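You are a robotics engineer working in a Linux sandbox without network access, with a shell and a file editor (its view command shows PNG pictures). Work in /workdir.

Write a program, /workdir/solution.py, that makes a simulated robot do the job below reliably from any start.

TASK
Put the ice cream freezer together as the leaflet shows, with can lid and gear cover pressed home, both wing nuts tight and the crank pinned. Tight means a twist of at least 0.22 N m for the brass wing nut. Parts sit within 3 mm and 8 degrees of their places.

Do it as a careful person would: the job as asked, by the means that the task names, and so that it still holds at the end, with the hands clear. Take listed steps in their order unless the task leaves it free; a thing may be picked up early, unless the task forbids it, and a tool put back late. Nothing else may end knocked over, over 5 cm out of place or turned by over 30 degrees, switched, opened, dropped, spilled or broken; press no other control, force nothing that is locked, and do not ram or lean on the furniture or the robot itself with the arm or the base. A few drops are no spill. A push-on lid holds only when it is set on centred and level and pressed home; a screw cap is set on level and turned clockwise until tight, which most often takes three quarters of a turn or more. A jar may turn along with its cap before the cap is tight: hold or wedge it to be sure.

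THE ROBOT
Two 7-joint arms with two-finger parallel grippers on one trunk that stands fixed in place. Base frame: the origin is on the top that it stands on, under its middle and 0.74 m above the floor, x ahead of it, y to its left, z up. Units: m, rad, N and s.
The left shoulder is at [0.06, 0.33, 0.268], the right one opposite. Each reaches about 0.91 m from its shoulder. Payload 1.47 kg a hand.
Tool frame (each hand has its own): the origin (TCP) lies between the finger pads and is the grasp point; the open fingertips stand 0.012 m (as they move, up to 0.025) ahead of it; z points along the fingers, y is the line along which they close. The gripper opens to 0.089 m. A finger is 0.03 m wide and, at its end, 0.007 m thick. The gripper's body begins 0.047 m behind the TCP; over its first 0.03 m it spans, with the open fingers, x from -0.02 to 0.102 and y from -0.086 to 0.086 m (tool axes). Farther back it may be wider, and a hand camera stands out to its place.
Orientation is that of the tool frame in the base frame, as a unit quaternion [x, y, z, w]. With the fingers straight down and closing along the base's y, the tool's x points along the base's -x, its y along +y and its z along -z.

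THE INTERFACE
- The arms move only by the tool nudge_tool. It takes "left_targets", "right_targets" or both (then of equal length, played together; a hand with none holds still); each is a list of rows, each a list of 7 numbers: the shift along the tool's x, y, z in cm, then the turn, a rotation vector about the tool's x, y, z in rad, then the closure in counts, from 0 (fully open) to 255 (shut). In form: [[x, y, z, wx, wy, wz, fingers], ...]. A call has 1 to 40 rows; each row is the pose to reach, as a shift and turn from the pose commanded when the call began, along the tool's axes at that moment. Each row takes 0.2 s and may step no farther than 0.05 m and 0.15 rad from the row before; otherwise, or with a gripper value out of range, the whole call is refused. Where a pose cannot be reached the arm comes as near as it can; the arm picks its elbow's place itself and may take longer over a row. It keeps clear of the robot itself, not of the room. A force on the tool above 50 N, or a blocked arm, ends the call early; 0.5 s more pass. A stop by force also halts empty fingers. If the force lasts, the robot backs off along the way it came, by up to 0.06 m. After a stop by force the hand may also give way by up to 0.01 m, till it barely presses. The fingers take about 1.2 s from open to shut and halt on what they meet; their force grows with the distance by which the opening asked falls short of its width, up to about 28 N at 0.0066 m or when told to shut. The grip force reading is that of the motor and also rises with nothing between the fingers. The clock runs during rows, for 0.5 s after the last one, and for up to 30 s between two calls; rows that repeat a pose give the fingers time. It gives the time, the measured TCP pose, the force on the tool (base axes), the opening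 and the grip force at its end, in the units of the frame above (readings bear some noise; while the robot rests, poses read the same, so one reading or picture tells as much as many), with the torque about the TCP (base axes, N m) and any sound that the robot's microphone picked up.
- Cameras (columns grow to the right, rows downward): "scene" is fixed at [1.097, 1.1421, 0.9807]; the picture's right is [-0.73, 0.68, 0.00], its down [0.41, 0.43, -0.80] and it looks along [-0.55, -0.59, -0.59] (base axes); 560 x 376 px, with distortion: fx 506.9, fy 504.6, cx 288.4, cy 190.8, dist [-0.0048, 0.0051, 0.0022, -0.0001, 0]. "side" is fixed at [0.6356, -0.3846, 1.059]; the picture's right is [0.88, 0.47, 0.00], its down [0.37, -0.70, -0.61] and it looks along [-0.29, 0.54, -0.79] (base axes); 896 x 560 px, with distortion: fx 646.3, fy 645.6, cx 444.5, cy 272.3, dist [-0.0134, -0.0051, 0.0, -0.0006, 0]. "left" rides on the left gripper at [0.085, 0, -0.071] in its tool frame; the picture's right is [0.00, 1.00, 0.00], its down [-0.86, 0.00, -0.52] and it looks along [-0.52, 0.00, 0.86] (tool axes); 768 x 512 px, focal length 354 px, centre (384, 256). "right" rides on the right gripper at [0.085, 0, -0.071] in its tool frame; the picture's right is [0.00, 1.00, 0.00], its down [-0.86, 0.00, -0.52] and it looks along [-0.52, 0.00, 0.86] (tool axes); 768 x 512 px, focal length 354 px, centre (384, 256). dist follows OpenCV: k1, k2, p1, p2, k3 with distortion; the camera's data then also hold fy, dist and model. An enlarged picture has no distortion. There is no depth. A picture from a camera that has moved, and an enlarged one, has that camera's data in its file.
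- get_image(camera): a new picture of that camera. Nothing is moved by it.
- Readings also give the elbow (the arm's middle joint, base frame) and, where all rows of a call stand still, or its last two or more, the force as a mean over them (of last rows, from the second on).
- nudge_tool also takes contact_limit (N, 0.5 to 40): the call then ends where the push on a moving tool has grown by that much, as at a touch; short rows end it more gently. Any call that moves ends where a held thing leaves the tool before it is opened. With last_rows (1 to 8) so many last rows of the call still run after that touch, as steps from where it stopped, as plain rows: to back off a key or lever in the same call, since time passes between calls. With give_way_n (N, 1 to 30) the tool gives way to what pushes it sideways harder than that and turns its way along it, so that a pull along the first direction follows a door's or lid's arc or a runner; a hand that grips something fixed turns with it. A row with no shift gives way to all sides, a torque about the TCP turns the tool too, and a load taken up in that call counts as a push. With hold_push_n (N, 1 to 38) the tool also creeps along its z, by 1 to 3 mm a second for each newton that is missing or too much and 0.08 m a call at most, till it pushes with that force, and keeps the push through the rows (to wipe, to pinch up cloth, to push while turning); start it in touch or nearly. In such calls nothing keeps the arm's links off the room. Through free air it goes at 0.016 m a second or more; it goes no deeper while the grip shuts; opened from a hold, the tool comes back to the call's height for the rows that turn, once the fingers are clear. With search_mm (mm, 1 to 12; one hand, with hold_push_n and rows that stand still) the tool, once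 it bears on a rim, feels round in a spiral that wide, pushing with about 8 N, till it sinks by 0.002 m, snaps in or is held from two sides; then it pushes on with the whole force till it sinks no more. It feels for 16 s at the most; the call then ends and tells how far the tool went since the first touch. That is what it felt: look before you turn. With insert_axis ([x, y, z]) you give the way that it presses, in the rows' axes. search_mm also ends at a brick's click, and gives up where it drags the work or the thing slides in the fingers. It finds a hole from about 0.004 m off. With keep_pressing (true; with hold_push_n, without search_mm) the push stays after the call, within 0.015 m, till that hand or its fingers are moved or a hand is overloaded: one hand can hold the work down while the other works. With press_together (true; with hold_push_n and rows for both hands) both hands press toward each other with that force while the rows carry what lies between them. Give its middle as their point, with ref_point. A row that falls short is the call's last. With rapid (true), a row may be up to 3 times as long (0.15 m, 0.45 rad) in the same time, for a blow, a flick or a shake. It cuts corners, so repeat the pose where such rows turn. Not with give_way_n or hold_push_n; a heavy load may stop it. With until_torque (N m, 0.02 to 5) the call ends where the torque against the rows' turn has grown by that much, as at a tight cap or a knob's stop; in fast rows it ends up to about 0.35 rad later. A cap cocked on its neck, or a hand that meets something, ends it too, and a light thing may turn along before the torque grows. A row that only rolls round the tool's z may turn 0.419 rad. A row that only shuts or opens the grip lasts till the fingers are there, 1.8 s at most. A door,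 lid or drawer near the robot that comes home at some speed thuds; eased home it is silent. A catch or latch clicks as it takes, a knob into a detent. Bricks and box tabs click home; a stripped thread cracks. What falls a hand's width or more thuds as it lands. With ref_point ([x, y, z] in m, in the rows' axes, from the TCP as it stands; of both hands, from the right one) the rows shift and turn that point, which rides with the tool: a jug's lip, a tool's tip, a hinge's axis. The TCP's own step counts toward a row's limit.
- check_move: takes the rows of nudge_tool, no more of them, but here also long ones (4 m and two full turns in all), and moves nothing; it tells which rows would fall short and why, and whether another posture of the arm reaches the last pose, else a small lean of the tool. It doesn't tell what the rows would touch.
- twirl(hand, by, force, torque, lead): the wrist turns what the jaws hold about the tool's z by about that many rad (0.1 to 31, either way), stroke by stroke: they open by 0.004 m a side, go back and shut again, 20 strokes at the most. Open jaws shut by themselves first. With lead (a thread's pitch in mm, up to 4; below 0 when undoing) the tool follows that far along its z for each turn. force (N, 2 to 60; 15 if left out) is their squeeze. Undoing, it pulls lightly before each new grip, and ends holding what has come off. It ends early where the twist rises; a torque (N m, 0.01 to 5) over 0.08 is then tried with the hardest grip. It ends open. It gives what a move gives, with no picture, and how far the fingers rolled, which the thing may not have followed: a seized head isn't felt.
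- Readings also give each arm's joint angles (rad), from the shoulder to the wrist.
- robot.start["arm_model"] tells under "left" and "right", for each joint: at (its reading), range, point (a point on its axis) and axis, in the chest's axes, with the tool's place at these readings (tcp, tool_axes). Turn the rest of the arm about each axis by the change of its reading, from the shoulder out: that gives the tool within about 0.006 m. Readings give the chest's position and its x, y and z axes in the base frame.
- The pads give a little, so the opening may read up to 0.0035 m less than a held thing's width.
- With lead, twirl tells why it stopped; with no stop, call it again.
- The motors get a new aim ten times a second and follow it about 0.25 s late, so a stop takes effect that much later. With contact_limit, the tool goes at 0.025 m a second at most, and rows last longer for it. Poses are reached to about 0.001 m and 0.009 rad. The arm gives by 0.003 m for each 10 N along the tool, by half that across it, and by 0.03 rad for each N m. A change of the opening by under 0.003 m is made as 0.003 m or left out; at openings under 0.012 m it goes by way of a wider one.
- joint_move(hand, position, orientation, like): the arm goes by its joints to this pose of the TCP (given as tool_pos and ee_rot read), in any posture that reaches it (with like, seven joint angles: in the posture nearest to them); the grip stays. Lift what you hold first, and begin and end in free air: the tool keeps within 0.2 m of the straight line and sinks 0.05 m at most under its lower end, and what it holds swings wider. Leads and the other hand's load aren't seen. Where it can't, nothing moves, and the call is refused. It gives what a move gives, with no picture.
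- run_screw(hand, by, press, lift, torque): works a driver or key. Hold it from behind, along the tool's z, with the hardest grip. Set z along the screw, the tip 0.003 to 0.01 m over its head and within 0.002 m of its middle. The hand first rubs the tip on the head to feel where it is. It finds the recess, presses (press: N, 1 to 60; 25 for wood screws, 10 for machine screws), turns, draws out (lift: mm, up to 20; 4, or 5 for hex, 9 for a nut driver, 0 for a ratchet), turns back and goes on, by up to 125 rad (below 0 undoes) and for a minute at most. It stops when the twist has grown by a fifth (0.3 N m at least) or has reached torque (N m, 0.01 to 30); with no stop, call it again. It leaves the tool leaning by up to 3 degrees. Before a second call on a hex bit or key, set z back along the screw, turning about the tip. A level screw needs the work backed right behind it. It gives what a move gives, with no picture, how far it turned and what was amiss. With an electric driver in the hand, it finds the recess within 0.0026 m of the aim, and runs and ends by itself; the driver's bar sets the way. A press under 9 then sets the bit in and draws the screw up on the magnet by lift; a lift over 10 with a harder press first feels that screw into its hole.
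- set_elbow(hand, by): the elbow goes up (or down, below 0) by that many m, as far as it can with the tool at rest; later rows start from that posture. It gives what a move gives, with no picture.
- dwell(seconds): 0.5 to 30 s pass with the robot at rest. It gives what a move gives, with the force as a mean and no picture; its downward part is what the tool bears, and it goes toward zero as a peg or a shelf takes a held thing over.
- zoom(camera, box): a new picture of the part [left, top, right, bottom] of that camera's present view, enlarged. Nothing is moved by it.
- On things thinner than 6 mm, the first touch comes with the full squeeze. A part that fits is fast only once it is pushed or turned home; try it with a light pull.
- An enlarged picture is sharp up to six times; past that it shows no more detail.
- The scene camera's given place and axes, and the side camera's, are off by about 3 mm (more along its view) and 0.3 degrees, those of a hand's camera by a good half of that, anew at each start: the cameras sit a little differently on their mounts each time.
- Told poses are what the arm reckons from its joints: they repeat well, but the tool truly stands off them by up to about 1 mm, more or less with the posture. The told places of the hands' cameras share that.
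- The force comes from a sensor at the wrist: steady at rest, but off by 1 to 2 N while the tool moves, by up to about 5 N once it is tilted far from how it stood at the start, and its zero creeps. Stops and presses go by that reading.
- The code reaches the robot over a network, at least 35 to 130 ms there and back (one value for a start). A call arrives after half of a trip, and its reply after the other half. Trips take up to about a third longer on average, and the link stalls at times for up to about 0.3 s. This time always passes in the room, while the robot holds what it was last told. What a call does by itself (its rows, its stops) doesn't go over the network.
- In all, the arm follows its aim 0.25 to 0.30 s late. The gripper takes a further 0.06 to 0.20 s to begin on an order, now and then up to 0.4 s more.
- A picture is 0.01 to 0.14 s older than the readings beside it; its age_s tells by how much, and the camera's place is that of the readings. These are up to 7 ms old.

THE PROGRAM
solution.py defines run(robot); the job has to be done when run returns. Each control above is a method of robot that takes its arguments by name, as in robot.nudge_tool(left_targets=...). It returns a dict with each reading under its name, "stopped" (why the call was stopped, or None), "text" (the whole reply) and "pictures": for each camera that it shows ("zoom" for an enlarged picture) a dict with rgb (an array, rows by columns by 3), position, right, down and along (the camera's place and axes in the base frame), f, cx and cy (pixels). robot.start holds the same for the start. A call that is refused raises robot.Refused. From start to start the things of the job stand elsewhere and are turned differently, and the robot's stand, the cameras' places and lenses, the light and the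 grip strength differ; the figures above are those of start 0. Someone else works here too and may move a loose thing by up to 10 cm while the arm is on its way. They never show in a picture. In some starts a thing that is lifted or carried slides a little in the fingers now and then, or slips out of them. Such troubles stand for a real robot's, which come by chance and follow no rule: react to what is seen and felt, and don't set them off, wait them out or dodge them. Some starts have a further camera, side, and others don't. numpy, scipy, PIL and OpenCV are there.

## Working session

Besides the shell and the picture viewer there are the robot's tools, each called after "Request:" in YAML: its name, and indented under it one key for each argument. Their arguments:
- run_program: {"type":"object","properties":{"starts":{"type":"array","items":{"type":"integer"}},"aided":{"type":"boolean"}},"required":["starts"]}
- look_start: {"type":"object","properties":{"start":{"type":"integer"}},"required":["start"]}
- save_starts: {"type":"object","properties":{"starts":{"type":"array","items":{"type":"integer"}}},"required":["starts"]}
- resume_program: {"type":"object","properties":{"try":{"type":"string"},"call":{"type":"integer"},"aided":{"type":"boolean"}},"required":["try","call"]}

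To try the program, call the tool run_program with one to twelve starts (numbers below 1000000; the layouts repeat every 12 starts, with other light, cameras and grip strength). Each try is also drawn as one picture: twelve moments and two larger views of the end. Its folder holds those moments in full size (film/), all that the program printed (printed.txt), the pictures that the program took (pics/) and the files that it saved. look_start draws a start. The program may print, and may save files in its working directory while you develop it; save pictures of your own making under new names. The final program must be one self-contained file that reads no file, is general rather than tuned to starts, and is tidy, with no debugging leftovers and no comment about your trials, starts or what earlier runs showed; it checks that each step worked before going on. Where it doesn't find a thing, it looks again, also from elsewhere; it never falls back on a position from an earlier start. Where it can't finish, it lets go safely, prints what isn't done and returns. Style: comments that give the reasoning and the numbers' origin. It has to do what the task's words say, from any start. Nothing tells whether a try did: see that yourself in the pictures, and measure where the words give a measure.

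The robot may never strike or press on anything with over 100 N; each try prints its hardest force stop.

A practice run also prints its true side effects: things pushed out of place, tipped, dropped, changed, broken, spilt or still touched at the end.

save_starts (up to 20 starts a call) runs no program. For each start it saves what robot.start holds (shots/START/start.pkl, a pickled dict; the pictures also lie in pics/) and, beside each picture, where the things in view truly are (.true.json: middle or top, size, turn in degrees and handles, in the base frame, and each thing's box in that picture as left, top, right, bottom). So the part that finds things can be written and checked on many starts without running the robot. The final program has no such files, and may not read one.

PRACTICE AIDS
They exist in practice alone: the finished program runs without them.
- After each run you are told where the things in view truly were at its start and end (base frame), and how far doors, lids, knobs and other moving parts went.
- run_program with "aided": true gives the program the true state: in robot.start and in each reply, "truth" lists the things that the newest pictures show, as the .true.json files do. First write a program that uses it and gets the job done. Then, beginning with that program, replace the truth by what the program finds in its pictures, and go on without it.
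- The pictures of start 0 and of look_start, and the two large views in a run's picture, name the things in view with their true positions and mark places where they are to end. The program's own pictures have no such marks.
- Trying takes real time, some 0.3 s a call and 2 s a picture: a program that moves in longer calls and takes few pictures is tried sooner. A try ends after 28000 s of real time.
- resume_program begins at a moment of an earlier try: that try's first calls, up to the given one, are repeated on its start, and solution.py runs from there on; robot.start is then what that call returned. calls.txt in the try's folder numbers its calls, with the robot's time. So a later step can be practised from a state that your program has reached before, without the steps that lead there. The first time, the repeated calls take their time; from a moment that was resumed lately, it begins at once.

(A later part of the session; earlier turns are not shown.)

```bash
cd /workdir && cat src/c_vision.py src/c_wsearch.py
```

```text
# ---------------------------------------------------------------------------
# Vision: the edges of a shape are laid onto the edges in a picture
# ---------------------------------------------------------------------------

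class View:
    """A picture with its camera's pose (x right, y down, z along)."""

    def __init__(self, picture, pose=None):
        if pose is None:
            pose = move(*picture['position'])
            axes = np.array([picture['right'], picture['down'], picture['along']]).T
            pose[:3, :3] = Rotation.from_matrix(axes).as_matrix()
        self.place(pose)
        self.f = picture['f']
        self.centre = np.array([picture['cx'], picture['cy']]) - .5
        self.rgb = np.asarray(picture['rgb'])[..., :3]
        self.size = np.array(self.rgb.shape[1::-1])
        self.blockers = []                  # shapes with their poses that may hide things
        self.robot = np.zeros((0, 4))       # the robot as balls
        self.trust = 1.0                    # how well the camera's place is known
        self._known = {}

    @property
    def paints(self):
        if 'paints' not in self._known:
            self._known['paints'] = paints(self.rgb)
        return self._known['paints']

    def among(self, things):
        """The same view, with more shapes that may be in the way."""
        view = copy.copy(self)
        view.blockers = self.blockers + things
        return view

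    def cut(self, points, rim):
        """The part of the view that shows the points and a rim round them, which is quicker to work on."""
        pixels, extra = self.project(points), self.f * rim / max(self.depth(points).min(), .02) + 16
        low = np.clip(pixels.min(0) - extra, 0, self.size - 1).astype(int)
        high = np.clip(pixels.max(0) + extra, low + 1, self.size).astype(int)
        view = copy.copy(self)
        view.rgb, view._known = self.rgb[low[1]:high[1], low[0]:high[0]], {}
        view.centre, view.size = self.centre - low, high - low
        return view

    def place(self, pose):
        self.pose, self.eye = pose, pose[:3, 3]

    def depth(self, points):
        return (points - self.eye) @ self.pose[:3, 2]

    def project(self, points):
        p = (points - self.eye) @ self.pose[:3, :3]
        return self.centre + self.f * p[..., :2] / np.maximum(p[..., 2:], 1e-3)

    def inside(self, pixels, rim=2):
        return ((pixels >= rim) & (pixels <= self.size - 1 - rim)).all(-1)

    def sees(self, points, others=()):
        """Which points are in the picture and not behind a blocker or one of others."""
        seen = self.inside(self.project(points)) & (self.depth(points) > .02)
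        rays = unit(points - self.eye)
        middles, radii = self.robot[:, :3] - self.eye, self.robot[:, 3]
        along = rays @ middles.T
        seen &= ~((along ** 2 > norm(middles) ** 2 - radii ** 2) & (along > radii + .02)
                  & (along < norm(points - self.eye)[:, None] - radii)).any(1)
        for shape, T in [*others, *self.blockers]:
            k = seen & (norm(np.cross(rays, apply(T, shape.middle) - self.eye)) < shape.radius)
            if k.any():
                back = inv(T)
                seen[k] = ~hidden(apply(back, points[k]), apply(back, self.eye), shape.faces)
        return seen

    def slopes(self, blur):
        """The colour slopes along u and v after a blur of so many pixels, scaled to the height of a step."""
        blur = round(1.4 ** round(math.log(max(blur, 1), 1.4)), 2)
        if blur not in self._known:
            # The root evens out the contrast of dark and bright paint.
            soft = cv2.GaussianBlur(np.sqrt(self.rgb.astype(np.float32) + 8) * 16, (0, 0), blur)
            gain = math.hypot(blur, .8) * 2.5 / 8
            self._known[blur] = [cv2.Sobel(soft, -1, *order, scale=gain) for order in ((1, 0), (0, 1))]
        return self._known[blur]

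    def contrast(self, pixels, normals, blur):
        """The colour step across normals at pixels, less half of that along them."""
        u, v = (np.ascontiguousarray(pixels[..., i], np.float32) for i in (0, 1))
        du, dv = (cv2.remap(s, u, v, cv2.INTER_LINEAR) for s in self.slopes(blur))
        nu, nv = normals[..., :1].astype(np.float32), normals[..., 1:].astype(np.float32)
        return np.maximum(norm(du * nu + dv * nv) - .5 * norm(du * nv - dv * nu), 0)


def outline(shape, T, view, count):
    """About count points on the shape's visible edges and the edges' directions, in its own frame."""
    eye = apply(inv(T), view.eye)
    facing = np.einsum('ijk,ik->ij', shape.sides, eye - shape.ends[:, 0]) > 0
    ends = shape.ends[(facing[:, 0] != facing[:, 1]) | (facing.any(1) & shape.sharp)]
    ends = ends[(view.depth(apply(T, ends)) > .02).all(1)]
    if not len(ends):
        return np.zeros((0, 3)), np.zeros((0, 3))
    pixels = view.project(apply(T, ends))
    run = np.r_[0, np.cumsum(norm(pixels[:, 1] - pixels[:, 0]) + 1e-6)]
    at = np.arange(1, run[-1], max(2.5, run[-1] / (8 * count)))
    k = np.searchsorted(run, at) - 1
    along = ends[k, 1] - ends[k, 0]
    points = ends[k, 0] + along * ((at - run[k]) / (run[k + 1] - run[k]))[:, None]
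    k = np.flatnonzero(view.inside(view.project(apply(T, points))))
    k = k[::max(1, len(k) // (2 * count))]
    k = k[view.sees(apply(T, points[k]), [(shape, T)])]
    return points[k], unit(along[k])


class Edges:
    """A shape's edge points as one view shows them at the pose T."""

    def __init__(self, view, T, points, along, pivot):
        self.view = view
        self.points = apply(T, points)
        self.pixels = view.project(self.points)
        tangent = unit(view.project(apply(T, points + along * 1e-4)) - self.pixels)
        self.normals = tangent[:, ::-1] * (1, -1)
        self.scale = view.f / view.depth(self.points)
        # Pixels across the edge for each m of shift and each rad of turn about pivot.
        lean = -np.einsum('ij,ij->i', self.normals, self.pixels - view.centre) / view.f
        way = np.c_[self.normals, lean] @ view.pose[:3, :3].T * self.scale[:, None]
        self.jacobian = np.c_[way, np.cross(self.points - pivot, way)]

    def score(self, steps, pivot, blur):
        """For each trial step, the sum over the points of how clear an edge lies under them (0 to 1)."""
        k = slice(None, None, max(1, len(self.points) // 150))
        turns = Rotation.from_rotvec(steps[:, 3:]).as_matrix()
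        points = (self.points[k] - pivot) @ turns.transpose(0, 2, 1) + (pivot + steps[:, None, :3])
        step = self.view.contrast(self.view.project(points), self.normals[k], blur)
        return (step / (step + 25)).mean(1) * len(self.points)

    def nearest(self, reach, blur):
        """For each point, the offset in pixels of the best edge within reach, and its contrast."""
        offsets = np.linspace(-1, 1, 25) * reach
        step = self.view.contrast(self.pixels[:, None] + offsets[:, None] * self.normals[:, None],
                                  self.normals[:, None], blur)
        left, mid, right = step[:, :-2], step[:, 1:-1], step[:, 2:]
        merit = ((mid > left) & (mid >= right)) * mid / (mid + 25) * (1 - .7 * (offsets[1:-1] / reach) ** 2)
        i, k = np.arange(len(step)), merit.argmax(1)
        left, mid, right = left[i, k], mid[i, k], right[i, k]
        fine = np.clip(.5 * (right - left) / np.maximum(2 * mid - left - right, 1e-6), -.5, .5)
        return offsets[k + 1] + fine * reach / 12, mid * (merit[i, k] > 0)


def fit(shape, guess, views, spread, axes=np.eye(3), pivot=None, count=250):
    """Refine a shape's pose; returns it and, for each view, the share of its edge points that lie on edges.

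    spread tells how far off the guess may be: three shifts along axes and three turns
    about them at pivot (a point of the shape). Trial poses are drawn in ever narrower
    clouds to get near, then robust least squares settle on the nearest edges.
    """
    rng = np.random.default_rng(0)
    pivot = apply(guess, shape.middle if pivot is None else pivot)
    basis = np.kron(np.eye(2), axes) * np.asarray(spread)
    state = np.zeros(6)
    corners = apply(guess, shape.ends.reshape(-1, 3))
    views = [view.cut(corners, 3 * (max(spread[:3]) + shape.radius * max(spread[3:]))) for view in views]

    def pose():
        return displaced(guess, basis @ state, pivot)

    def trace():
        found = [(view, outline(shape, pose(), view, count)) for view in views]
        return [(view, points) for view, points in found if len(points[0]) > 8]

    def edges(lines):
        return [Edges(view, pose(), *points, pivot + (basis @ state)[:3]) for view, points in lines]

    lines = trace()
    if not lines:
        return guess, np.zeros(len(views))
    cloud = np.eye(6)
    for _ in range(7):
        now = edges(lines)
        widths = [np.median(norm(e.jacobian @ basis @ cloud)) for e in now]
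        if max(widths) < 1.5:
            break
        trials = rng.normal(size=(900, 6)) @ cloud.T * rng.choice([.5, 1, 1.5], (900, 1))
        trials[0] = 0
        score = sum(e.score(trials @ basis.T, pivot + (basis @ state)[:3], min(width / 4, 8))
                    for e, width in zip(now, widths)) / sum(len(e.points) for e in now)
        best = trials[np.argsort(.001 * norm(state + trials) ** 2 - score)[:30]]
        state = state + best[:8].mean(0)
        cloud = np.linalg.cholesky(.7 * np.cov(best.T) + .12 * cloud @ cloud.T + 1e-12 * np.eye(6))
    for reach in (8, 6, 4, 3, 2.5, 2.5):
        if reach in (8, 3):
            lines = trace()
            if not lines:
                return guess, np.zeros(len(views))
        now = edges(lines)
        # Reach is meant for an enlarged picture, at some 10 pixels a mm.
        reaches = [reach * np.clip(np.median(e.scale) * MM / 10, .45, 1) for e in now]
        found = [e.nearest(r, max(1, r / 4)) for e, r in zip(now, reaches)]
        offset, contrast = (np.concatenate(x) for x in zip(*found))
        width = np.concatenate([np.full(len(e.points), r / 3) for e, r in zip(now, reaches)])
        A = np.concatenate([e.jacobian for e in now]) @ basis
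        step = np.zeros(6)
        for _ in range(5):
            # Neighbouring points err together, so ten of them count as one.
            weight = contrast / (contrast + 25) / (1 + ((offset - A @ step) / width) ** 2) ** 2 / width ** 2 / 10
            step = np.linalg.solve((A.T * weight) @ A + np.eye(6), (A.T * weight) @ offset - state)
        state = state + step
    hits = (contrast > 10) & (np.abs(offset - A @ step) < 2.2 * width)
    shares = dict(zip((e.view for e in now), map(np.mean, np.split(hits, np.cumsum([len(e.points) for e in now])[:-1]))))
    return pose(), np.array([shares.get(view, 0) for view in views])


# ---------------------------------------------------------------------------
# Search: all views are laid onto level layers, and a thing's top view is slid over them
# ---------------------------------------------------------------------------

PAINTS = ['green', 'red', 'brass', 'steel', 'wood']


def paints(rgb):
    """How much each pixel looks like each of the paints, from 0 to 255.

    The ratios green/red and blue/green are taken relative to those of the table's wood,
    which removes brightness and colour cast. The bounds were read off close-ups of the parts.
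    """
    logs = np.log(cv2.GaussianBlur(rgb.astype(np.float32), (0, 0), .7) + 8)
    a, b = logs[..., 1] - logs[..., 0], logs[..., 2] - logs[..., 1]
    wood = (np.abs(a + .27) < .16) & (np.abs(b + .42) < .2) & (logs[..., 1] > 4.1)
    a, b = (x - (np.median(x[wood]) if wood.mean() > .08 else usual) for x, usual in ((a, -.27), (b, -.41)))

    def ramp(x, low, high):
        return np.clip((x - low) / (high - low), 0, 1)

    green = ramp(a - .6 * np.maximum(b, 0), .15, .3)
    found = [green, ramp(np.minimum(b, 0) - a, .15, .35),
             ramp(1.5 * np.minimum(a, 0) - np.maximum(a - .2, 0) - b, .12, .3),
             ramp(np.minimum(b, 2.5 * a), .12, .28) * (1 - green)]
    return (255 * np.stack(found + [1 - np.max(found, 0)], -1)).astype(np.uint8)


def uncovered(view):
    """The picture's pixels that show neither the robot nor a blocker."""
    mask = np.ones(view.rgb.shape[:2], np.uint8)
    for shape, T in view.blockers:
        faces = apply(T, shape.faces)
        for face in view.project(faces[(view.depth(faces) > .005).all(1)]):
            cv2.fillConvexPoly(mask, np.clip(face, -9999, 9999).astype(np.int32), 0)
    for ball in view.robot[view.depth(view.robot[:, :3]) > view.robot[:, 3] + .02]:
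        cv2.circle(mask, view.project(ball[:3]).astype(int).tolist(), int(view.f * ball[3] / view.depth(ball[:3])), 0, -1)
    return cv2.erode(mask, None)


class Layers:
    """The paints and edges that the views show, on average, in each cell of a level layer."""

    def __init__(self, views, low, high, cell):
        self.size = np.ceil((high - low) / cell).astype(int)
        self.cells = np.array([(0, cell, low[0]), (cell, 0, low[1]), (0, 0, 0), (0, 0, 1)])     # from column and row to a point
        self.sources, self.known = [], {}
        for view in views:
            blur = max(.3 * cell * view.f / view.eye[2] * view.pose[2, 2] ** 2, .3)
            tone = (np.sqrt(view.rgb + np.float32(8)) * 15.7).astype(np.uint8)
            self.sources.append((view, uncovered(view), *(cv2.GaussianBlur(x, (0, 0), blur) for x in (tone, view.paints))))

    @staticmethod
    def _warped(image, warp, size, how=cv2.INTER_LINEAR):
        return cv2.warpPerspective(image, warp, size, flags=how | cv2.WARP_INVERSE_MAP)

    def at(self, z):
        """Seven maps: the five paints, and the edges' strength times cosine and sine of twice their normal's heading."""
        if z not in self.known:
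            total = np.zeros((*self.size, 7), np.float32)
            weights = np.full_like(total[..., :1], .2)
            for view, mask, tone, paint in self.sources:
                lens = np.array([(view.f, 0, view.centre[0]), (0, view.f, view.centre[1]), (0, 0, 1)])
                warp = lens @ inv(view.pose)[:3] @ (self.cells + np.outer(np.eye(4)[2], EZ) * z)
                weight = cv2.erode(self._warped(mask, warp, total.shape[1::-1], cv2.INTER_NEAREST), None)
                weight *= warp[2, 0] * np.arange(total.shape[1]) + warp[2, 1] * np.arange(len(total))[:, None] > -warp[2, 2]
                j, i, width, height = cv2.boundingRect(weight)
                if min(width, height) > 2:
                    warp, part = warp @ ((1, 0, j), (0, 1, i), (0, 0, 1)), np.s_[i:i + height, j:j + width]
                    flat = self._warped(tone, warp, (width, height))
                    dx, dy = (cv2.Sobel(flat, cv2.CV_32F, *order, scale=1 / 4) for order in ((0, 1), (1, 0)))
                    xx, xy, yy = (np.einsum('ijk,ijk->ij', p, q) for p, q in ((dx, dx), (dx, dy), (dy, dy)))
                    edges = np.stack([xx - yy, 2 * xy], -1) / (xx + yy + 20 ** 2)[..., None]
                    total[part] += weight[part][..., None] * np.dstack([self._warped(paint, warp, (width, height)) / np.float32(255), edges])
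                    weights[part] += weight[part][..., None]
            self.known[z] = np.ascontiguousarray(cv2.GaussianBlur(total / weights, (0, 0), .6).transpose(2, 0, 1))
        return self.known[z]


def top_view(shape, rest, cell):
    """What marks a resting shape from above: points on its paints, on the table round it and on its edges."""
    lens = dict(rgb=np.zeros((1, 1, 3)), f=4000, cx=1000, cy=1000)
    view = View(lens, move(*apply(rest, shape.middle) + 2 * EZ) @ turn(EX * math.pi))
    view.size = np.array([2000, 2000])

    def plain(points, count):
        """Some of the points that can be seen from most sides."""
        seen = sum(~hidden(points, apply(inv(rest), view.eye + side), shape.faces) for side in (0, EX, EY, -EX, -EY))
        k = np.flatnonzero(seen >= 4)
        return np.random.default_rng(0).permutation(k)[:count]

    points, faces = shape.cloud()
    up = np.flatnonzero((shape.normals[faces] @ rest[2, :3] > .4) & np.isin(shape.colours[faces], PAINTS))
    up = up[::len(up) // 1500 + 1]
    marks = []
    for paint in sorted(set(shape.colours[faces[up]])):
        some = points[up[shape.colours[faces[up]] == paint]]
        marks.append((PAINTS.index(paint), apply(rest, some[plain(some, 30)])))
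    marks = [(paint, some) for paint, some in marks if len(some) > 3]
    edge, along = outline(shape, rest, view, 200)
    k = plain(edge, 70)
    edge, along = apply(rest, edge[k]), along[k] @ rest[:3, :3].T
    rim = edge + np.cross(unit(along * (1, 1, 0)), EZ) * (.004 + 1.5 * cell) * np.array([1, -1])[:, None, None]
    rim = rim.reshape(-1, 3)
    rim = rim[cKDTree(apply(rest, points)[:, :2]).query(rim[:, :2])[0] > .003 + cell][:40]
    return marks, rim, edge, np.arctan2(along[:, 1], along[:, 0]) + math.pi / 2


def search(shape, rests, twins, views, low, high):
    """The three likeliest poses of a shape in each of its rests, between the corners low and high: (score, pose)."""
    cell = float(np.clip(shape.radius / 22, .0028, .012))
    pad = int(shape.radius / cell) + 5
    layers = Layers(views, np.subtract(low[:2], pad * cell), np.add(high[:2], pad * cell), cell)
    rows, columns = layers.size - 2 * pad
    found = []
    for rest in rests:
        rest = move(*-apply(rest, shape.middle) * (1, 1, 0)) @ rest
        marks, rim, edge, normals = top_view(shape, rest, cell)
        own = [paint for paint, _ in marks if PAINTS[paint] != 'wood']
        period = 2 * math.pi / (len(twins) if abs(rest[2, 2]) > .99 else 1)
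        steps = 1 if period < 1 else int(period * min(shape.radius / cell, 20) / 1.7) + 1
        peaks, chosen = [], []
        for yaw in np.linspace(0, period, steps, endpoint=False):
            terms = [(paint, some, 1 / len(marks)) for paint, some in marks]
            terms += [(paint, rim, -.7 / len(own)) for paint in own]
            terms += [(5, edge, 2 * np.cos(2 * (normals + yaw))), (6, edge, 2 * np.sin(2 * (normals + yaw)))]
            score = np.zeros((rows, columns), np.float32)
            for feature, points, weight in terms:
                cells = np.round(apply(turn(EZ * yaw), points) / (cell, cell, 2.5 * cell)).astype(int) + (pad, pad, 0)
                for (i, j, k), w in zip(cells, np.broadcast_to(weight, len(points)) / max(len(points), 1)):
                    cv2.scaleAdd(layers.at(k * 2.5 * cell)[feature, i:i + rows, j:j + columns], float(w), score, score)
            for _ in range(3):
                i, j = np.unravel_index(score.argmax(), score.shape)
                peaks.append((float(score[i, j]), move(*layers.cells[:3] @ (j + pad, i + pad, 1)) @ turn(EZ * yaw) @ rest))
                cv2.circle(score, (int(j), int(i)), pad // 2, -9, -1)
        probe = shape.cloud()[0][::20]
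        for score, T in sorted(peaks, key=lambda peak: -peak[0]):
            if len(chosen) < 3 and all(norm(apply(T, probe) - apply(U, probe)).mean() > .35 * shape.radius for _, U in chosen):
                chosen.append((score, T))
        found += chosen
    return found


def painted(shape, T, views):
    """How much of the shape's upper side shows its paint, averaged over its paints other than wood."""
    points, faces = shape.cloud()
    shares = []
    for k, paint in enumerate(PAINTS[:-1]):
        up = np.flatnonzero((shape.colours[faces] == paint) & (shape.normals[faces] @ T[2, :3] > .4))
        some = apply(T, points[up[::len(up) // 150 + 1]])
        values = [view.paints[(*np.round(view.project(some[view.sees(some, [(shape, T)])])).astype(int).T[::-1], k)]
                  for view in views]
        if sum(map(len, values)) > 3:
            shares.append(np.concatenate(values).mean() / 255)
    return float(np.mean(shares)) if shares else 0.0


def clearest(shape, T, views, count):
    """The views that tell the shape's place best, by their trust and by the length of its edges in pixels."""
    lengths = {view: len(outline(shape, T, view, 400)[0]) for view in views
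               if view.inside(view.project(apply(T, shape.middle)), -150)}
    worth = {view: length * view.trust for view, length in lengths.items() if length > 12}
    return [view for view in sorted(worth, key=worth.get, reverse=True)[:count] if worth[view] > .45 * max(worth.values())]
```

```bash
cd /workdir && cat dev/trace.py dev/common.py dev/x4.py dev/off.py; head -c 600 dev/layouts.py; ls dev
```

```text
# development only: log of calls and fits, overlays, checkpoints
LOG=open('log.txt','w') if __name__!='offline' else None
class Dev: calls=0; fits=0; job=None; t0=time.time()
def log(*a):
    s=' '.join(f'{x:.4g}' if isinstance(x,float) else str(x) for x in a)
    if LOG: LOG.write(s+'\n'); LOG.flush()
    else: print(s)
def overlay(shape,T,view,guess=None):
    im=np.ascontiguousarray(view.rgb[...,::-1]).copy()
    for P,c in((guess,(255,0,255)),(T,(0,255,0))):
        if P is None: continue
        for u,v in view.project(apply(P,outline(shape,P,view,250)[0])): cv2.circle(im,(int(round(u*16)),int(round(v*16))),14,c,-1,cv2.LINE_AA,4)
    return im
_fit=fit
def fit(shape,guess,views,spread,**k):
    T,q=_fit(shape,guess,views,spread,**k)
    name=next((n for n,s in SHAPES.items() if s is shape),'fingers').split()[0]
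    piv=k.get('pivot'); piv=shape.middle if piv is None else piv; ax=k.get('axes',np.eye(3))
    f=sys._getframe(1)
    while f.f_code.co_name in('measure','refine','<genexpr>'): f=f.f_back
    who=f.f_code.co_name
    if sys._getframe(1).f_code.co_name=='candidates': return T,q
    Dev.fits+=1
    log(f'  fit#{Dev.fits} {who} {name} n={len(views)} q={q.round(2)} d=',((apply(T,piv)-apply(guess,piv))@ax*1e3).round(2),'r=',(rotvec(T@inv(guess))@ax/DEG).round(2))
    if LOG and views:
        ims=[overlay(shape,T,v) for v in views]; h=max(i.shape[0] for i in ims); ims=[cv2.resize(i,(768,512)) for i in ims]+[np.zeros((512,768,3),np.uint8)]*(len(ims)%2 if len(ims)>1 else 0)
        cv2.imwrite(f'f{Dev.fits:03d}_{name}.jpg',ims[0] if len(ims)==1 else np.vstack([np.hstack(ims[i:i+2]) for i in range(0,len(ims),2)]))
        pickle.dump(dict(name=name,who=who,guess=guess,T=T,q=q,spread=spread,k=k,views=[pack(v) for v in views]),open(f'f{Dev.fits:03d}.pkl','wb'))
    return T,q
import sys
_call=Job.call
def call(self,name,**a):
    Dev.job=self
    try: r=_call(self,name,**a)
    except Trouble as e: log('REFUSED',name,e,a if name!='nudge_tool' else ''); raise
    Dev.calls+=1
    if name not in('zoom','get_image','check_move','dwell'):
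        side=a.get('hand') or('left' if 'left_targets' in a else 'right'); f=sys._getframe(1)
        while f.f_code.co_name in('play','glide','swing','_carry','<genexpr>'): f=f.f_back
        extra=[l for l in r['text'].split('\n') if l and not l.startswith(('time_s','left_','right_','chest','hardest','stops so','truth','left joints','right joints'))]
        opts={k:v for k,v in a.items() if k not in('left_targets','right_targets','position','orientation','like','hand')}
        log(f'{Dev.calls} t={r["time_s"]:.1f} {f.f_code.co_name} {side[0]}',(np.array(r[side+'_tool_pos'])*1e3).round(1),'F',np.array(r[side+'_wrist_force']).round(1),'M',np.array(r[side+'_ft_torque']).round(3),f'w={r[side+"_width"]*1e3:.1f}',opts or '',' | '.join(extra)[:330])
        if name=='joint_move' and np.abs(np.array(r[side+'_joint angles'])-a['like']).max()>.1: log('   JOINTS',np.array(r[side+'_joint angles']),'asked',np.array(a['like']))
    return r
Job.call=call
def checkpoint(job,tag):
    if not LOG: return
    st={k:v for k,v in job.robot.start.items()}
    pickle.dump(dict(calls=Dev.calls,start=st,state={k:v for k,v in job.state.items() if k!='pictures'},job={k:(v if k!='failures' else [(a.side,T) for a,T in v]) for k,v in job.__dict__.items() if k not in('robot','state','arms','left','right')},
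        arms=[{k:(v if k!='grip' or v is None else v.__dict__) for k,v in a.__dict__.items() if k not in('job','other','chain')} for a in job.arms]),open(f'ck_{tag.replace(" ","")}.pkl','wb'))
class Proxy:
    def __init__(s,robot,start): s._r=robot; s.start=start
    def __getattr__(s,n): return getattr(s._r,n)
def restore(robot,blob):
    import base64,zlib
    ck=pickle.loads(zlib.decompress(base64.b64decode(blob)))
    for p in ck['start']['pictures'].values(): p['rgb']=np.zeros(p['rgb'],np.uint8)
    job=Job(Proxy(robot,ck['start'])); job.__dict__.update(ck['job']); job.state=robot.start; Dev.calls=ck['calls']
    job.failures=[(getattr(job,a),T) for a,T in job.failures]
    for a,d in zip(job.arms,ck['arms']):
        a.__dict__.update(d)
        if d.get('grip'): a.grip=Grip(**d['grip'])
    return job
_candidates=Job.candidates
def candidates(self,name,views,*a,**k):
    t=time.process_time(); r=_candidates(self,name,views,*a,**k)
    log('  detect',name,len(views),k or '',a[2:] or '',[(apply(T,SHAPES[name].middle)*1e3).round(0) for T in r[:2]],'%.1fs'%(time.process_time()-t))
    if LOG and (a or k): pickle.dump(dict(name=name,views=[pack(v) for v in views],box=a,k=k,places=dict(self.places)),open(f'det{Dev.calls}_{name[:5].strip()}.pkl','wb'))
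    return r
Job.candidates=candidates
def _detect(job,name,views):
    for T in _candidates(job,name,views): job.note(name,T); return True
def peek(arm,tag,*a):
    cv2.imwrite(f'p_{tag}.jpg',arm.picture(*a).rgb[...,::-1])

_insert=Job.insert
def insert(self,arm,seat,way,lean):
    r=_insert(self,arm,seat,way,lean); log('SHORT',arm.held,r*1e3,'lean',(lean*1e3).round(1)); return r
Job.insert=insert
_install=Job.install
def install(self,name):
    log('#### INSTALL',name); _install(self,name); b=PARTS[name].base
    T=inv(self.places[b])@self.places[name]; log('RESULT',name,'in',b,(T[:3,3]*1e3).round(1),(rotvec(T)/DEG).round(1),'t=%.0f wall %.0f cpu %.0f mem %d'%(self.state['time_s'],time.time()-Dev.t0,time.process_time(),__import__('resource').getrusage(0).ru_maxrss>>10))
Job.install=install
_plan=Planner.plan
def plan(self):
    t=time.process_time(); r=_plan(self)
    if r is None: log('PLAN',self.name,'NONE','%.1fs'%(time.process_time()-t)); return r
    c,take,stop=r; log('PLAN',self.name,'cost %.1f'%c,take.arm.side,'grip',self.part.grips.index(take.grip),'stop',stop is not None and (stop[:3,3]*1e3).round(),'%.1fs'%(time.process_time()-t)); return r
Planner.plan=plan
_survey=Job.survey
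def survey(self):
    _survey(self); log('SURVEY lost',list(self.lost),'t=%.0f'%self.state['time_s']); checkpoint(self,'survey')
Job.survey=survey
_advance=Job.advance
def advance(self,name):
    if not any(a.held for a in self.arms): checkpoint(self,f'{Dev.calls:04d}_{name}')
    return _advance(self,name)
Job.advance=advance
_tub_move=Job.tub_move
def tub_move(self):
    t=time.process_time(); T=_tub_move(self); old=self.places['tub']; log('TUBMOVE',((T[:3,3]-old[:3,3])*1e3).round(),'%.0f deg'%(rotvec(T@inv(old))[2]/DEG),'%.1fs'%(time.process_time()-t)); return T
Job.tub_move=tub_move
def print(*a,**k):
    import builtins; builtins.print(*a,**k)
    if LOG: log('PRINT',*a)
def true_places(truth):
    P={}
    for t in truth:
        n=t['name']; c=np.array(t['centre']); Y=turn(EZ*t['yaw']*DEG); base=move(c[0],c[1],0)
        if n=='ice cream tub': P['tub']=base@Y@turn(-EZ*90*DEG)
        elif n=='gear frame': P['frame']=base@Y@turn(-EZ*90*DEG)@move(y=-.053)
        elif n=='ice cream dasher': P['dasher']=move(*c)@Y@turn(EY*90*DEG)@turn(EZ*45*DEG)@move(z=-.103)
        elif n=='freezer crank': P['crank']=move(*c)@Y@turn(-EZ*90*DEG)@turn(EY*90*DEG)@move(y=-.0297,z=.040)
        elif n=='brass wing nut': P['nut 2' if 'nut 1' in P else 'nut 1']=move(*c)@Y@turn(EX*90*DEG)@move(z=-.012)
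        elif n=='leaflet': P['leaflet']=base@Y@turn(-EZ*90*DEG)@move(x=.0965)
        else:
            k={'cream can':'can','cream can lid':'lid','bevel gear':'gear','gear cover':'cover','crank pin':'pin','pin block':'block'}.get(n)
            if k: P[k]=base@Y
    return P
import json, pickle, time, os
np.set_printoptions(precision=3,suppress=True,linewidth=170)
def ortho(T):
    T=np.array(T,float); T[:3,:3]=Rotation.from_matrix(T[:3,:3]).as_matrix(); return T
def layout_of(start):
    t=true_places(start['truth'])
    return min(LAYOUTS,key=lambda s:sum(norm(np.array(LAYOUTS[s][k])[:2,3]-t[k][:2,3]) for k in t if k[:3]!='nut' and k not in('leaflet','block')))
def aid(job,s=None):
    s=layout_of(job.robot.start) if s is None else s
    job.places={k:ortho(T) for k,T in LAYOUTS[s].items()}
    job.take_stock()
    return s
def skey(s): return next((n for n,x in SHAPES.items() if x is s),None) or next(w/1000 for w in range(90) if hand_shape(round(w/1000,3)) is s)
def pack(v): return dict(png=cv2.imencode('.jpg',v.rgb,[cv2.IMWRITE_JPEG_QUALITY,97,cv2.IMWRITE_JPEG_SAMPLING_FACTOR,cv2.IMWRITE_JPEG_SAMPLING_FACTOR_444])[1],pose=v.pose,f=v.f,centre=v.centre,robot=v.robot,trust=v.trust,blockers=[(skey(s),P) for s,P in v.blockers])
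def unpack(d):
    v=View(dict(rgb=cv2.imdecode(d['png'],1),f=d['f'],cx=d['centre'][0]+.5,cy=d['centre'][1]+.5),d['pose']); v.robot=d['robot']; v.trust=d.get('trust',1.)
    v.blockers=[(SHAPES[k] if isinstance(k,str) else hand_shape(round(k,3)),P) for k,P in d['blockers']]; return v
def run(robot):
    job=restore(robot,BLOB)
    try:
        for name in TODO or [n for n in ORDER if n not in job.assembly]: job.install(name)
    except Trouble as t: print('END',t)
    job.stand_clear()
import os,sys
os.chdir('/tmp')
__name__='offline'
exec(open('/workdir/solution.py').read()); exec(open('/workdir/dev/fake.py').read())
def offline(path):
    import base64,zlib
    ck=pickle.load(open(path,'rb'))
    for pic in ck['start']['pictures'].values(): pic['rgb']=pic['rgb'].shape
    r=Fake(0); job=restore(r,base64.b64encode(zlib.compress(pickle.dumps(ck)))); job.state=ck['state']; r.st=dict(ck['state']); r.aim={a.side:a.aim for a in job.arms}
    return job
LAYOUTS={0: {'tub': [[1.0, 0.0, 0.0, 0.242], [0.0, 1.0, 0.0, 0.261], [0.0, 0.0, 1.0, 0.0], [0.0, 0.0, 0.0, 1.0]], 'can': [[-0.22495, -0.97437, 0.0, 0.042], [0.97437, -0.22495, 0.0, 0.171], [0.0, 0.0, 1.0, 0.0], [0.0, 0.0, 0.0, 1.0]], 'dasher': [[0.707, 0.707, 0.01745, 0.4092], [0.01234, 0.01234, -0.99985, 0.24098], [-0.70711, 0.70711, 0.0, 0.032], [0.0, 0.0, 0.0, 1.0]], 'frame': [[1.0, 0.0, 0.0, 0.265], [0.0, 1.0, 0.0, 0.41], [0.0, 0.0, 1.0, 0.0], [0.0, 0.0, 0.0, 1.0]], 'gear': [[-0.98481, 0.17365, 0.0, 0.39], [-0.17365, -0.98481, 0.0, 0.649], [0.0, 0.0, 1.0, 0.0], [0.0, 0.0, 0.0, 1.0]], 'cranba.py
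common.py
det.py
f1.py
f2.py
fake.py
feas.py
kin.py
layouts.py
lint.py
map.py
mont.py
off.py
ov.py
photo.py
shapes0.py
todo.py
trace.py
viz.py
why.py
x4.py
```

```bash
cd /workdir && for s in 36 37 40 41 42 43 44 45 46 47; do echo "== $s"; sed -n '/INSTALL dasher/,/INSTALL lid/p' runs/031_start$s/log.txt | grep -E "PLAN|inspect|SHORT|PRINT|RESULT|heard" | sed -E 's/ +/ /g; s/\[ /[/g' | cut -c1-130 | awk '!/inspect/ || !seen[$0]++' | head -14; done
```

```text
== 36
PLAN dasher cost 3.4 left grip 1 stop False 4.1s
 fit#16 inspect dasher n=1 q=[0.71] d= [-0.05 0.09 0.05] r= [0.08 -1.59 -0.09]
 fit#17 inspect dasher n=1 q=[0.7] d= [0.36 0.1 -0.26] r= [0.09 -1.81 -0.03]
 fit#19 inspect dasher n=1 q=[0.11] d= [0.19 -0.15 0. ] r= [1.01 0.53 -0.9 ]
 fit#20 inspect dasher n=1 q=[0.3] d= [1.23 -0.25 3.77] r= [0.48 -29.59 1.76]
 fit#21 inspect dasher n=1 q=[0.25] d= [-4.1 0.06 2.55] r= [-0.55 -36.59 0.5 ]
 fit#22 inspect dasher n=1 q=[0.27] d= [0.03 -0.2 3.79] r= [-0.03 -18.66 0.55]
 fit#23 inspect dasher n=1 q=[0.12] d= [-12.41 -0.01 -4.78] r= [0.12 -3.08 0.07]
 fit#24 inspect dasher n=1 q=[0.79] d= [6.3 0.09 -0.61] r= [0.19 -10.85 3.2 ]
SHORT dasher 0.14 lean [0. 0. 0.]
RESULT dasher in can [-0.2 -0.3 4.1] [-0.1 -0. -150.6] t=230 wall 439 cpu 61 mem 385
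== 37
PLAN dasher cost 6.5 left grip 3 stop False 3.9s
 fit#18 inspect dasher n=1 q=[0.56] d= [0.15 0.29 0.27] r= [-0.2 0.08 -0.22]
 fit#19 inspect dasher n=1 q=[0.55] d= [0.55 0.31 -0.91] r= [0.08 -0.29 0.01]
 fit#21 inspect dasher n=1 q=[0.49] d= [1.01 0.25 0.15] r= [0.13 0.49 0.08]
 fit#22 inspect dasher n=1 q=[0.56] d= [1.93 0.18 -0.32] r= [0.16 -0.05 0.12]
SHORT dasher 0.2442 lean [0. 0. 0.]
RESULT dasher in can [1.3 1.2 3.7] [-0.9 -1. 179.7] t=208 wall 404 cpu 56 mem 321
== 40
PLAN dasher cost 5.0 right grip 1 stop False 4.1s
 fit#19 inspect dasher n=1 q=[0.61] d= [0.01 -0.02 -0.03] r= [0.21 -0.77 0.08]
 fit#20 inspect dasher n=1 q=[0.63] d= [0.28 0. -0.2 ] r= [0.21 -0.93 0.07]
 fit#22 inspect dasher n=1 q=[0.11] d= [0.12 0.03 0.03] r= [0.6 0.02 -0.35]
 fit#23 inspect dasher n=1 q=[0.16] d= [-3.73 -0.03 -1.22] r= [-0.02 -8.16 0.06]
 fit#24 inspect dasher n=1 q=[0.14] d= [-6.68 0.08 -2.33] r= [-0.4 -12.76 0.09]
 fit#25 inspect dasher n=1 q=[0.2] d= [-1.19 0.07 -0.57] r= [-0.17 0.82 -0.22]
 fit#26 inspect dasher n=1 q=[0.11] d= [-6.22 0.07 -0.37] r= [-0.59 -7.99 0.33]
 fit#27 inspect dasher n=1 q=[0.16] d= [4.01 0.12 3.59] r= [-0.96 -2.08 0.03]
 fit#28 inspect dasher n=1 q=[0.1] d= [-0.59 0.19 1.6 ] r= [-0.35 -1.6 0.59]
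 fit#29 inspect dasher n=1 q=[0.17] d= [5.67 0.06 3.74] r= [-0.88 7.35 0.23]
 fit#30 inspect dasher n=1 q=[0.12] d= [0.01 -0.13 0. ] r= [0.31 0.04 0.2 ]
 fit#31 inspect dasher n=1 q=[0.16] d= [-1.77 0.01 0.27] r= [-0.38 -20.07 0.02]
 fit#32 inspect dasher n=1 q=[0.13] d= [-5.29 0.03 -0.84] r= [-0.18 -13.49 0.3 ]
== 41
PLAN dasher cost 6.0 right grip 2 stop False 4.1s
 fit#16 inspect dasher n=1 q=[0.73] d= [0.14 0.27 0.18] r= [-0.04 -0.1 -0. ]
 fit#17 inspect dasher n=1 q=[0.72] d= [0.01 0.31 0.48] r= [-0. 0.01 -0.01]
 fit#19 inspect dasher n=1 q=[0.68] d= [-0. 0. 0.18] r= [-0.09 -0.92 0.04]
 fit#20 inspect dasher n=1 q=[0.65] d= [0.2 -0.03 -0.14] r= [-0.08 -1.19 0.04]
SHORT dasher -0.1659 lean [0. 0. 0.]
RESULT dasher in can [1.4 0.3 3.8] [0. -0.2 60. ] t=228 wall 431 cpu 61 mem 330
== 42
PLAN dasher cost 6.4 left grip 7 stop [229. -111. 32.] 6.4s
 fit#14 inspect dasher n=1 q=[0.72] d= [0.52 0.16 -0.04] r= [-0.03 -0.07 -0.01]
 fit#15 inspect dasher n=1 q=[0.75] d= [0.67 0.12 -0.22] r= [-0.08 -0.09 -0.03]
 fit#16 inspect dasher n=1 q=[0.73] d= [0.15 0.03 -0.09] r= [0.12 0.1 0.01]
 fit#17 inspect dasher n=1 q=[0.7] d= [0.26 0.01 -0.2 ] r= [0.05 0.12 -0. ]
PLAN dasher cost 3.8 right grip 0 stop False 4.0s
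 fit#22 inspect dasher n=1 q=[0.1] d= [-0.13 -0.06 -0.04] r= [0.28 -0.5 -0.32]
 fit#23 inspect dasher n=1 q=[0.46] d= [1.29 0.02 0.82] r= [-0.16 -14.43 -0.06]
 fit#24 inspect dasher n=1 q=[0.33] d= [-1.79 -0.01 1.75] r= [-0.16 -22.73 -0.09]
 fit#25 inspect dasher n=1 q=[0.53] d= [2.14 -0.06 0.12] r= [-0.22 -4.61 0.18]
 fit#26 inspect dasher n=1 q=[0.26] d= [-3.84 -0.05 2.83] r= [-0.22 -31.92 -0.16]
 fit#27 inspect dasher n=1 q=[0.56] d= [3.36 -0.01 -0.34] r= [-0.24 5.02 0.15]
 fit#28 inspect dasher n=1 q=[0.14] d= [-11.06 0.04 -0.61] r= [-0.35 -32.03 0.08]
 fit#29 inspect dasher n=1 q=[0.54] d= [3.8 0.05 -0.71] r= [-0.25 15.1 0.29]
== 43
PLAN dasher cost 4.3 right grip 1 stop False 3.5s
 fit#18 inspect dasher n=1 q=[0.74] d= [-0.1 0.41 -0.08] r= [0.12 -0.25 0.01]
 fit#19 inspect dasher n=1 q=[0.73] d= [-0.04 0.46 -0.13] r= [0.14 -0.29 0.01]
 fit#21 inspect dasher n=1 q=[0.78] d= [0.1 0.13 0.06] r= [-0.05 -0.41 -0.03]
 fit#22 inspect dasher n=1 q=[0.8] d= [0.24 0.12 -0.01] r= [-0.05 -0.5 -0.02]
SHORT dasher -0.08092 lean [0. 0. 0.]
RESULT dasher in can [-0.1 1.1 3.8] [0.3 0. 29.8] t=220 wall 431 cpu 58 mem 327
== 44
PLAN dasher cost 4.0 right grip 0 stop False 3.8s
 fit#17 inspect dasher n=1 q=[0.14] d= [-0.03 -0.09 0. ] r= [0.18 -0.16 -0.02]
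 fit#18 inspect dasher n=1 q=[0.57] d= [1.38 -0.07 1.28] r= [0.27 -13.89 -0.04]
 fit#20 inspect dasher n=1 q=[0.18] d= [0.16 -0.06 -0.01] r= [0.36 0.59 -0.29]
 fit#21 inspect dasher n=1 q=[0.21] d= [2.37 0.19 -1.35] r= [-1.69 7.6 1.11]
 fit#22 inspect dasher n=1 q=[0.16] d= [3.48 0.15 0.88] r= [-1. -0.96 0.73]
 fit#23 inspect dasher n=1 q=[0.17] d= [6.81 -0.06 3.65] r= [0.33 8.38 -0.24]
 fit#24 inspect dasher n=1 q=[0.17] d= [-1.48 -0.09 0.57] r= [0.25 -7.41 0.6 ]
 fit#25 inspect dasher n=1 q=[0.17] d= [13.27 0.03 6.27] r= [0.44 17.66 -0.11]
 fit#26 inspect dasher n=1 q=[0.2] d= [-9.78 0.02 -3.81] r= [-0.25 -5.02 0.05]
 fit#27 inspect dasher n=1 q=[0.09] d= [0.32 -0.01 0.23] r= [0.09 -9.69 0.09]
 fit#28 inspect dasher n=1 q=[0.19] d= [0.14 0.16 0.1 ] r= [-0.15 0.29 -0.15]
 fit#29 inspect dasher n=1 q=[0.17] d= [4.48 0.06 3.26] r= [0.4 1.8 -0.1]
 fit#30 inspect dasher n=1 q=[0.19] d= [-1.39 -0.01 -0.47] r= [0.01 -0.6 0.53]
== 45
PLAN dasher cost 6.8 left grip 7 stop [288. 11. 32.] 5.4s
 fit#13 inspect dasher n=1 q=[0.7] d= [0.04 0.01 -0.13] r= [-0.1 -0.01 0.05]
 fit#14 inspect dasher n=1 q=[0.71] d= [0.25 -0.13 -0.5 ] r= [-0.22 0.21 -0.1 ]
 fit#15 inspect dasher n=1 q=[0.69] d= [0.17 -0.08 -0.21] r= [-0.09 0.11 -0.06]
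 fit#16 inspect dasher n=1 q=[0.7] d= [0.33 -0.08 -0.33] r= [-0.04 0.15 -0.03]
PLAN dasher cost 4.1 right grip 0 stop False 3.4s
 fit#20 inspect dasher n=1 q=[0.11] d= [-0.05 0.02 0.02] r= [0.41 -0.29 -0.43]
 fit#21 inspect dasher n=1 q=[0.6] d= [2.05 0.03 0.07] r= [-0.06 -14.31 -0.27]
PRINT the dasher cannot be set down as it is held; trying again
PRINT the dasher cannot be set down as it is held; trying again
PRINT the dasher cannot be set down as it is held; trying again
PRINT the dasher cannot be set down as it is held; trying again
PRINT the dasher cannot be set down as it is held; trying again
PRINT the dasher cannot be set down as it is held; trying again
== 46
PLAN dasher cost 6.4 left grip 3 stop False 3.9s
 fit#17 inspect dasher n=1 q=[0.56] d= [-0.03 0.04 -0.05] r= [0.08 0.01 -0.04]
 fit#18 inspect dasher n=1 q=[0.57] d= [-0.06 0.08 -0.04] r= [0.07 0.01 -0.07]
 fit#20 inspect dasher n=1 q=[0.5] d= [-0.18 0.11 0.2 ] r= [-0.18 -0.08 -0.16]
 fit#21 inspect dasher n=1 q=[0.51] d= [-0.55 0.18 0.51] r= [-0.12 0.23 -0.19]
SHORT dasher -0.04657 lean [0. 0. 0.]
RESULT dasher in can [-1. 0.7 4. ] [-0.1 0. -119.8] t=224 wall 406 cpu 62 mem 296
== 47
PLAN dasher cost 4.1 right grip 0 stop False 3.7s
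 fit#16 inspect dasher n=1 q=[0.18] d= [-0.06 0.09 -0.05] r= [0.16 -0.36 0.11]
 fit#17 inspect dasher n=1 q=[0.58] d= [1.22 0.07 0.93] r= [-0.1 -13.92 -0.05]
 fit#19 inspect dasher n=1 q=[0.13] d= [-0.24 0.09 -0.12] r= [-0.79 -0.92 0.24]
 fit#20 inspect dasher n=1 q=[0.15] d= [5.04 -0.13 4.12] r= [-0.4 2.02 0.21]
 fit#21 inspect dasher n=1 q=[0.16] d= [3.32 -0.06 4.09] r= [-0.58 -6.37 0.28]
 fit#22 inspect dasher n=1 q=[0.14] d= [-0.08 0.02 -1.61] r= [-0.78 6.95 0.12]
 fit#23 inspect dasher n=1 q=[0.15] d= [-4.2 -0.02 -3.25] r= [0.41 2.47 0.25]
 fit#24 inspect dasher n=1 q=[0.14] d= [3.27 -0.07 2.05] r= [0.41 4.61 0.08]
 fit#25 inspect dasher n=1 q=[0.16] d= [-0.26 -0.11 -0.45] r= [0.18 -0.09 -0.6 ]
 fit#26 inspect dasher n=1 q=[0.39] d= [4.39 -0.05 4.71] r= [-0.14 -14.59 -0.15]
 fit#27 inspect dasher n=1 q=[0.17] d= [0.33 -0.1 0.14] r= [-0.14 1.09 -0.26]
 fit#28 inspect dasher n=1 q=[0.14] d= [2.05 -0.11 1.19] r= [0.02 1.6 0.16]
 fit#29 inspect dasher n=1 q=[0.14] d= [-0.87 0. -0.25] r= [-0.31 -4.86 -0.01]
```

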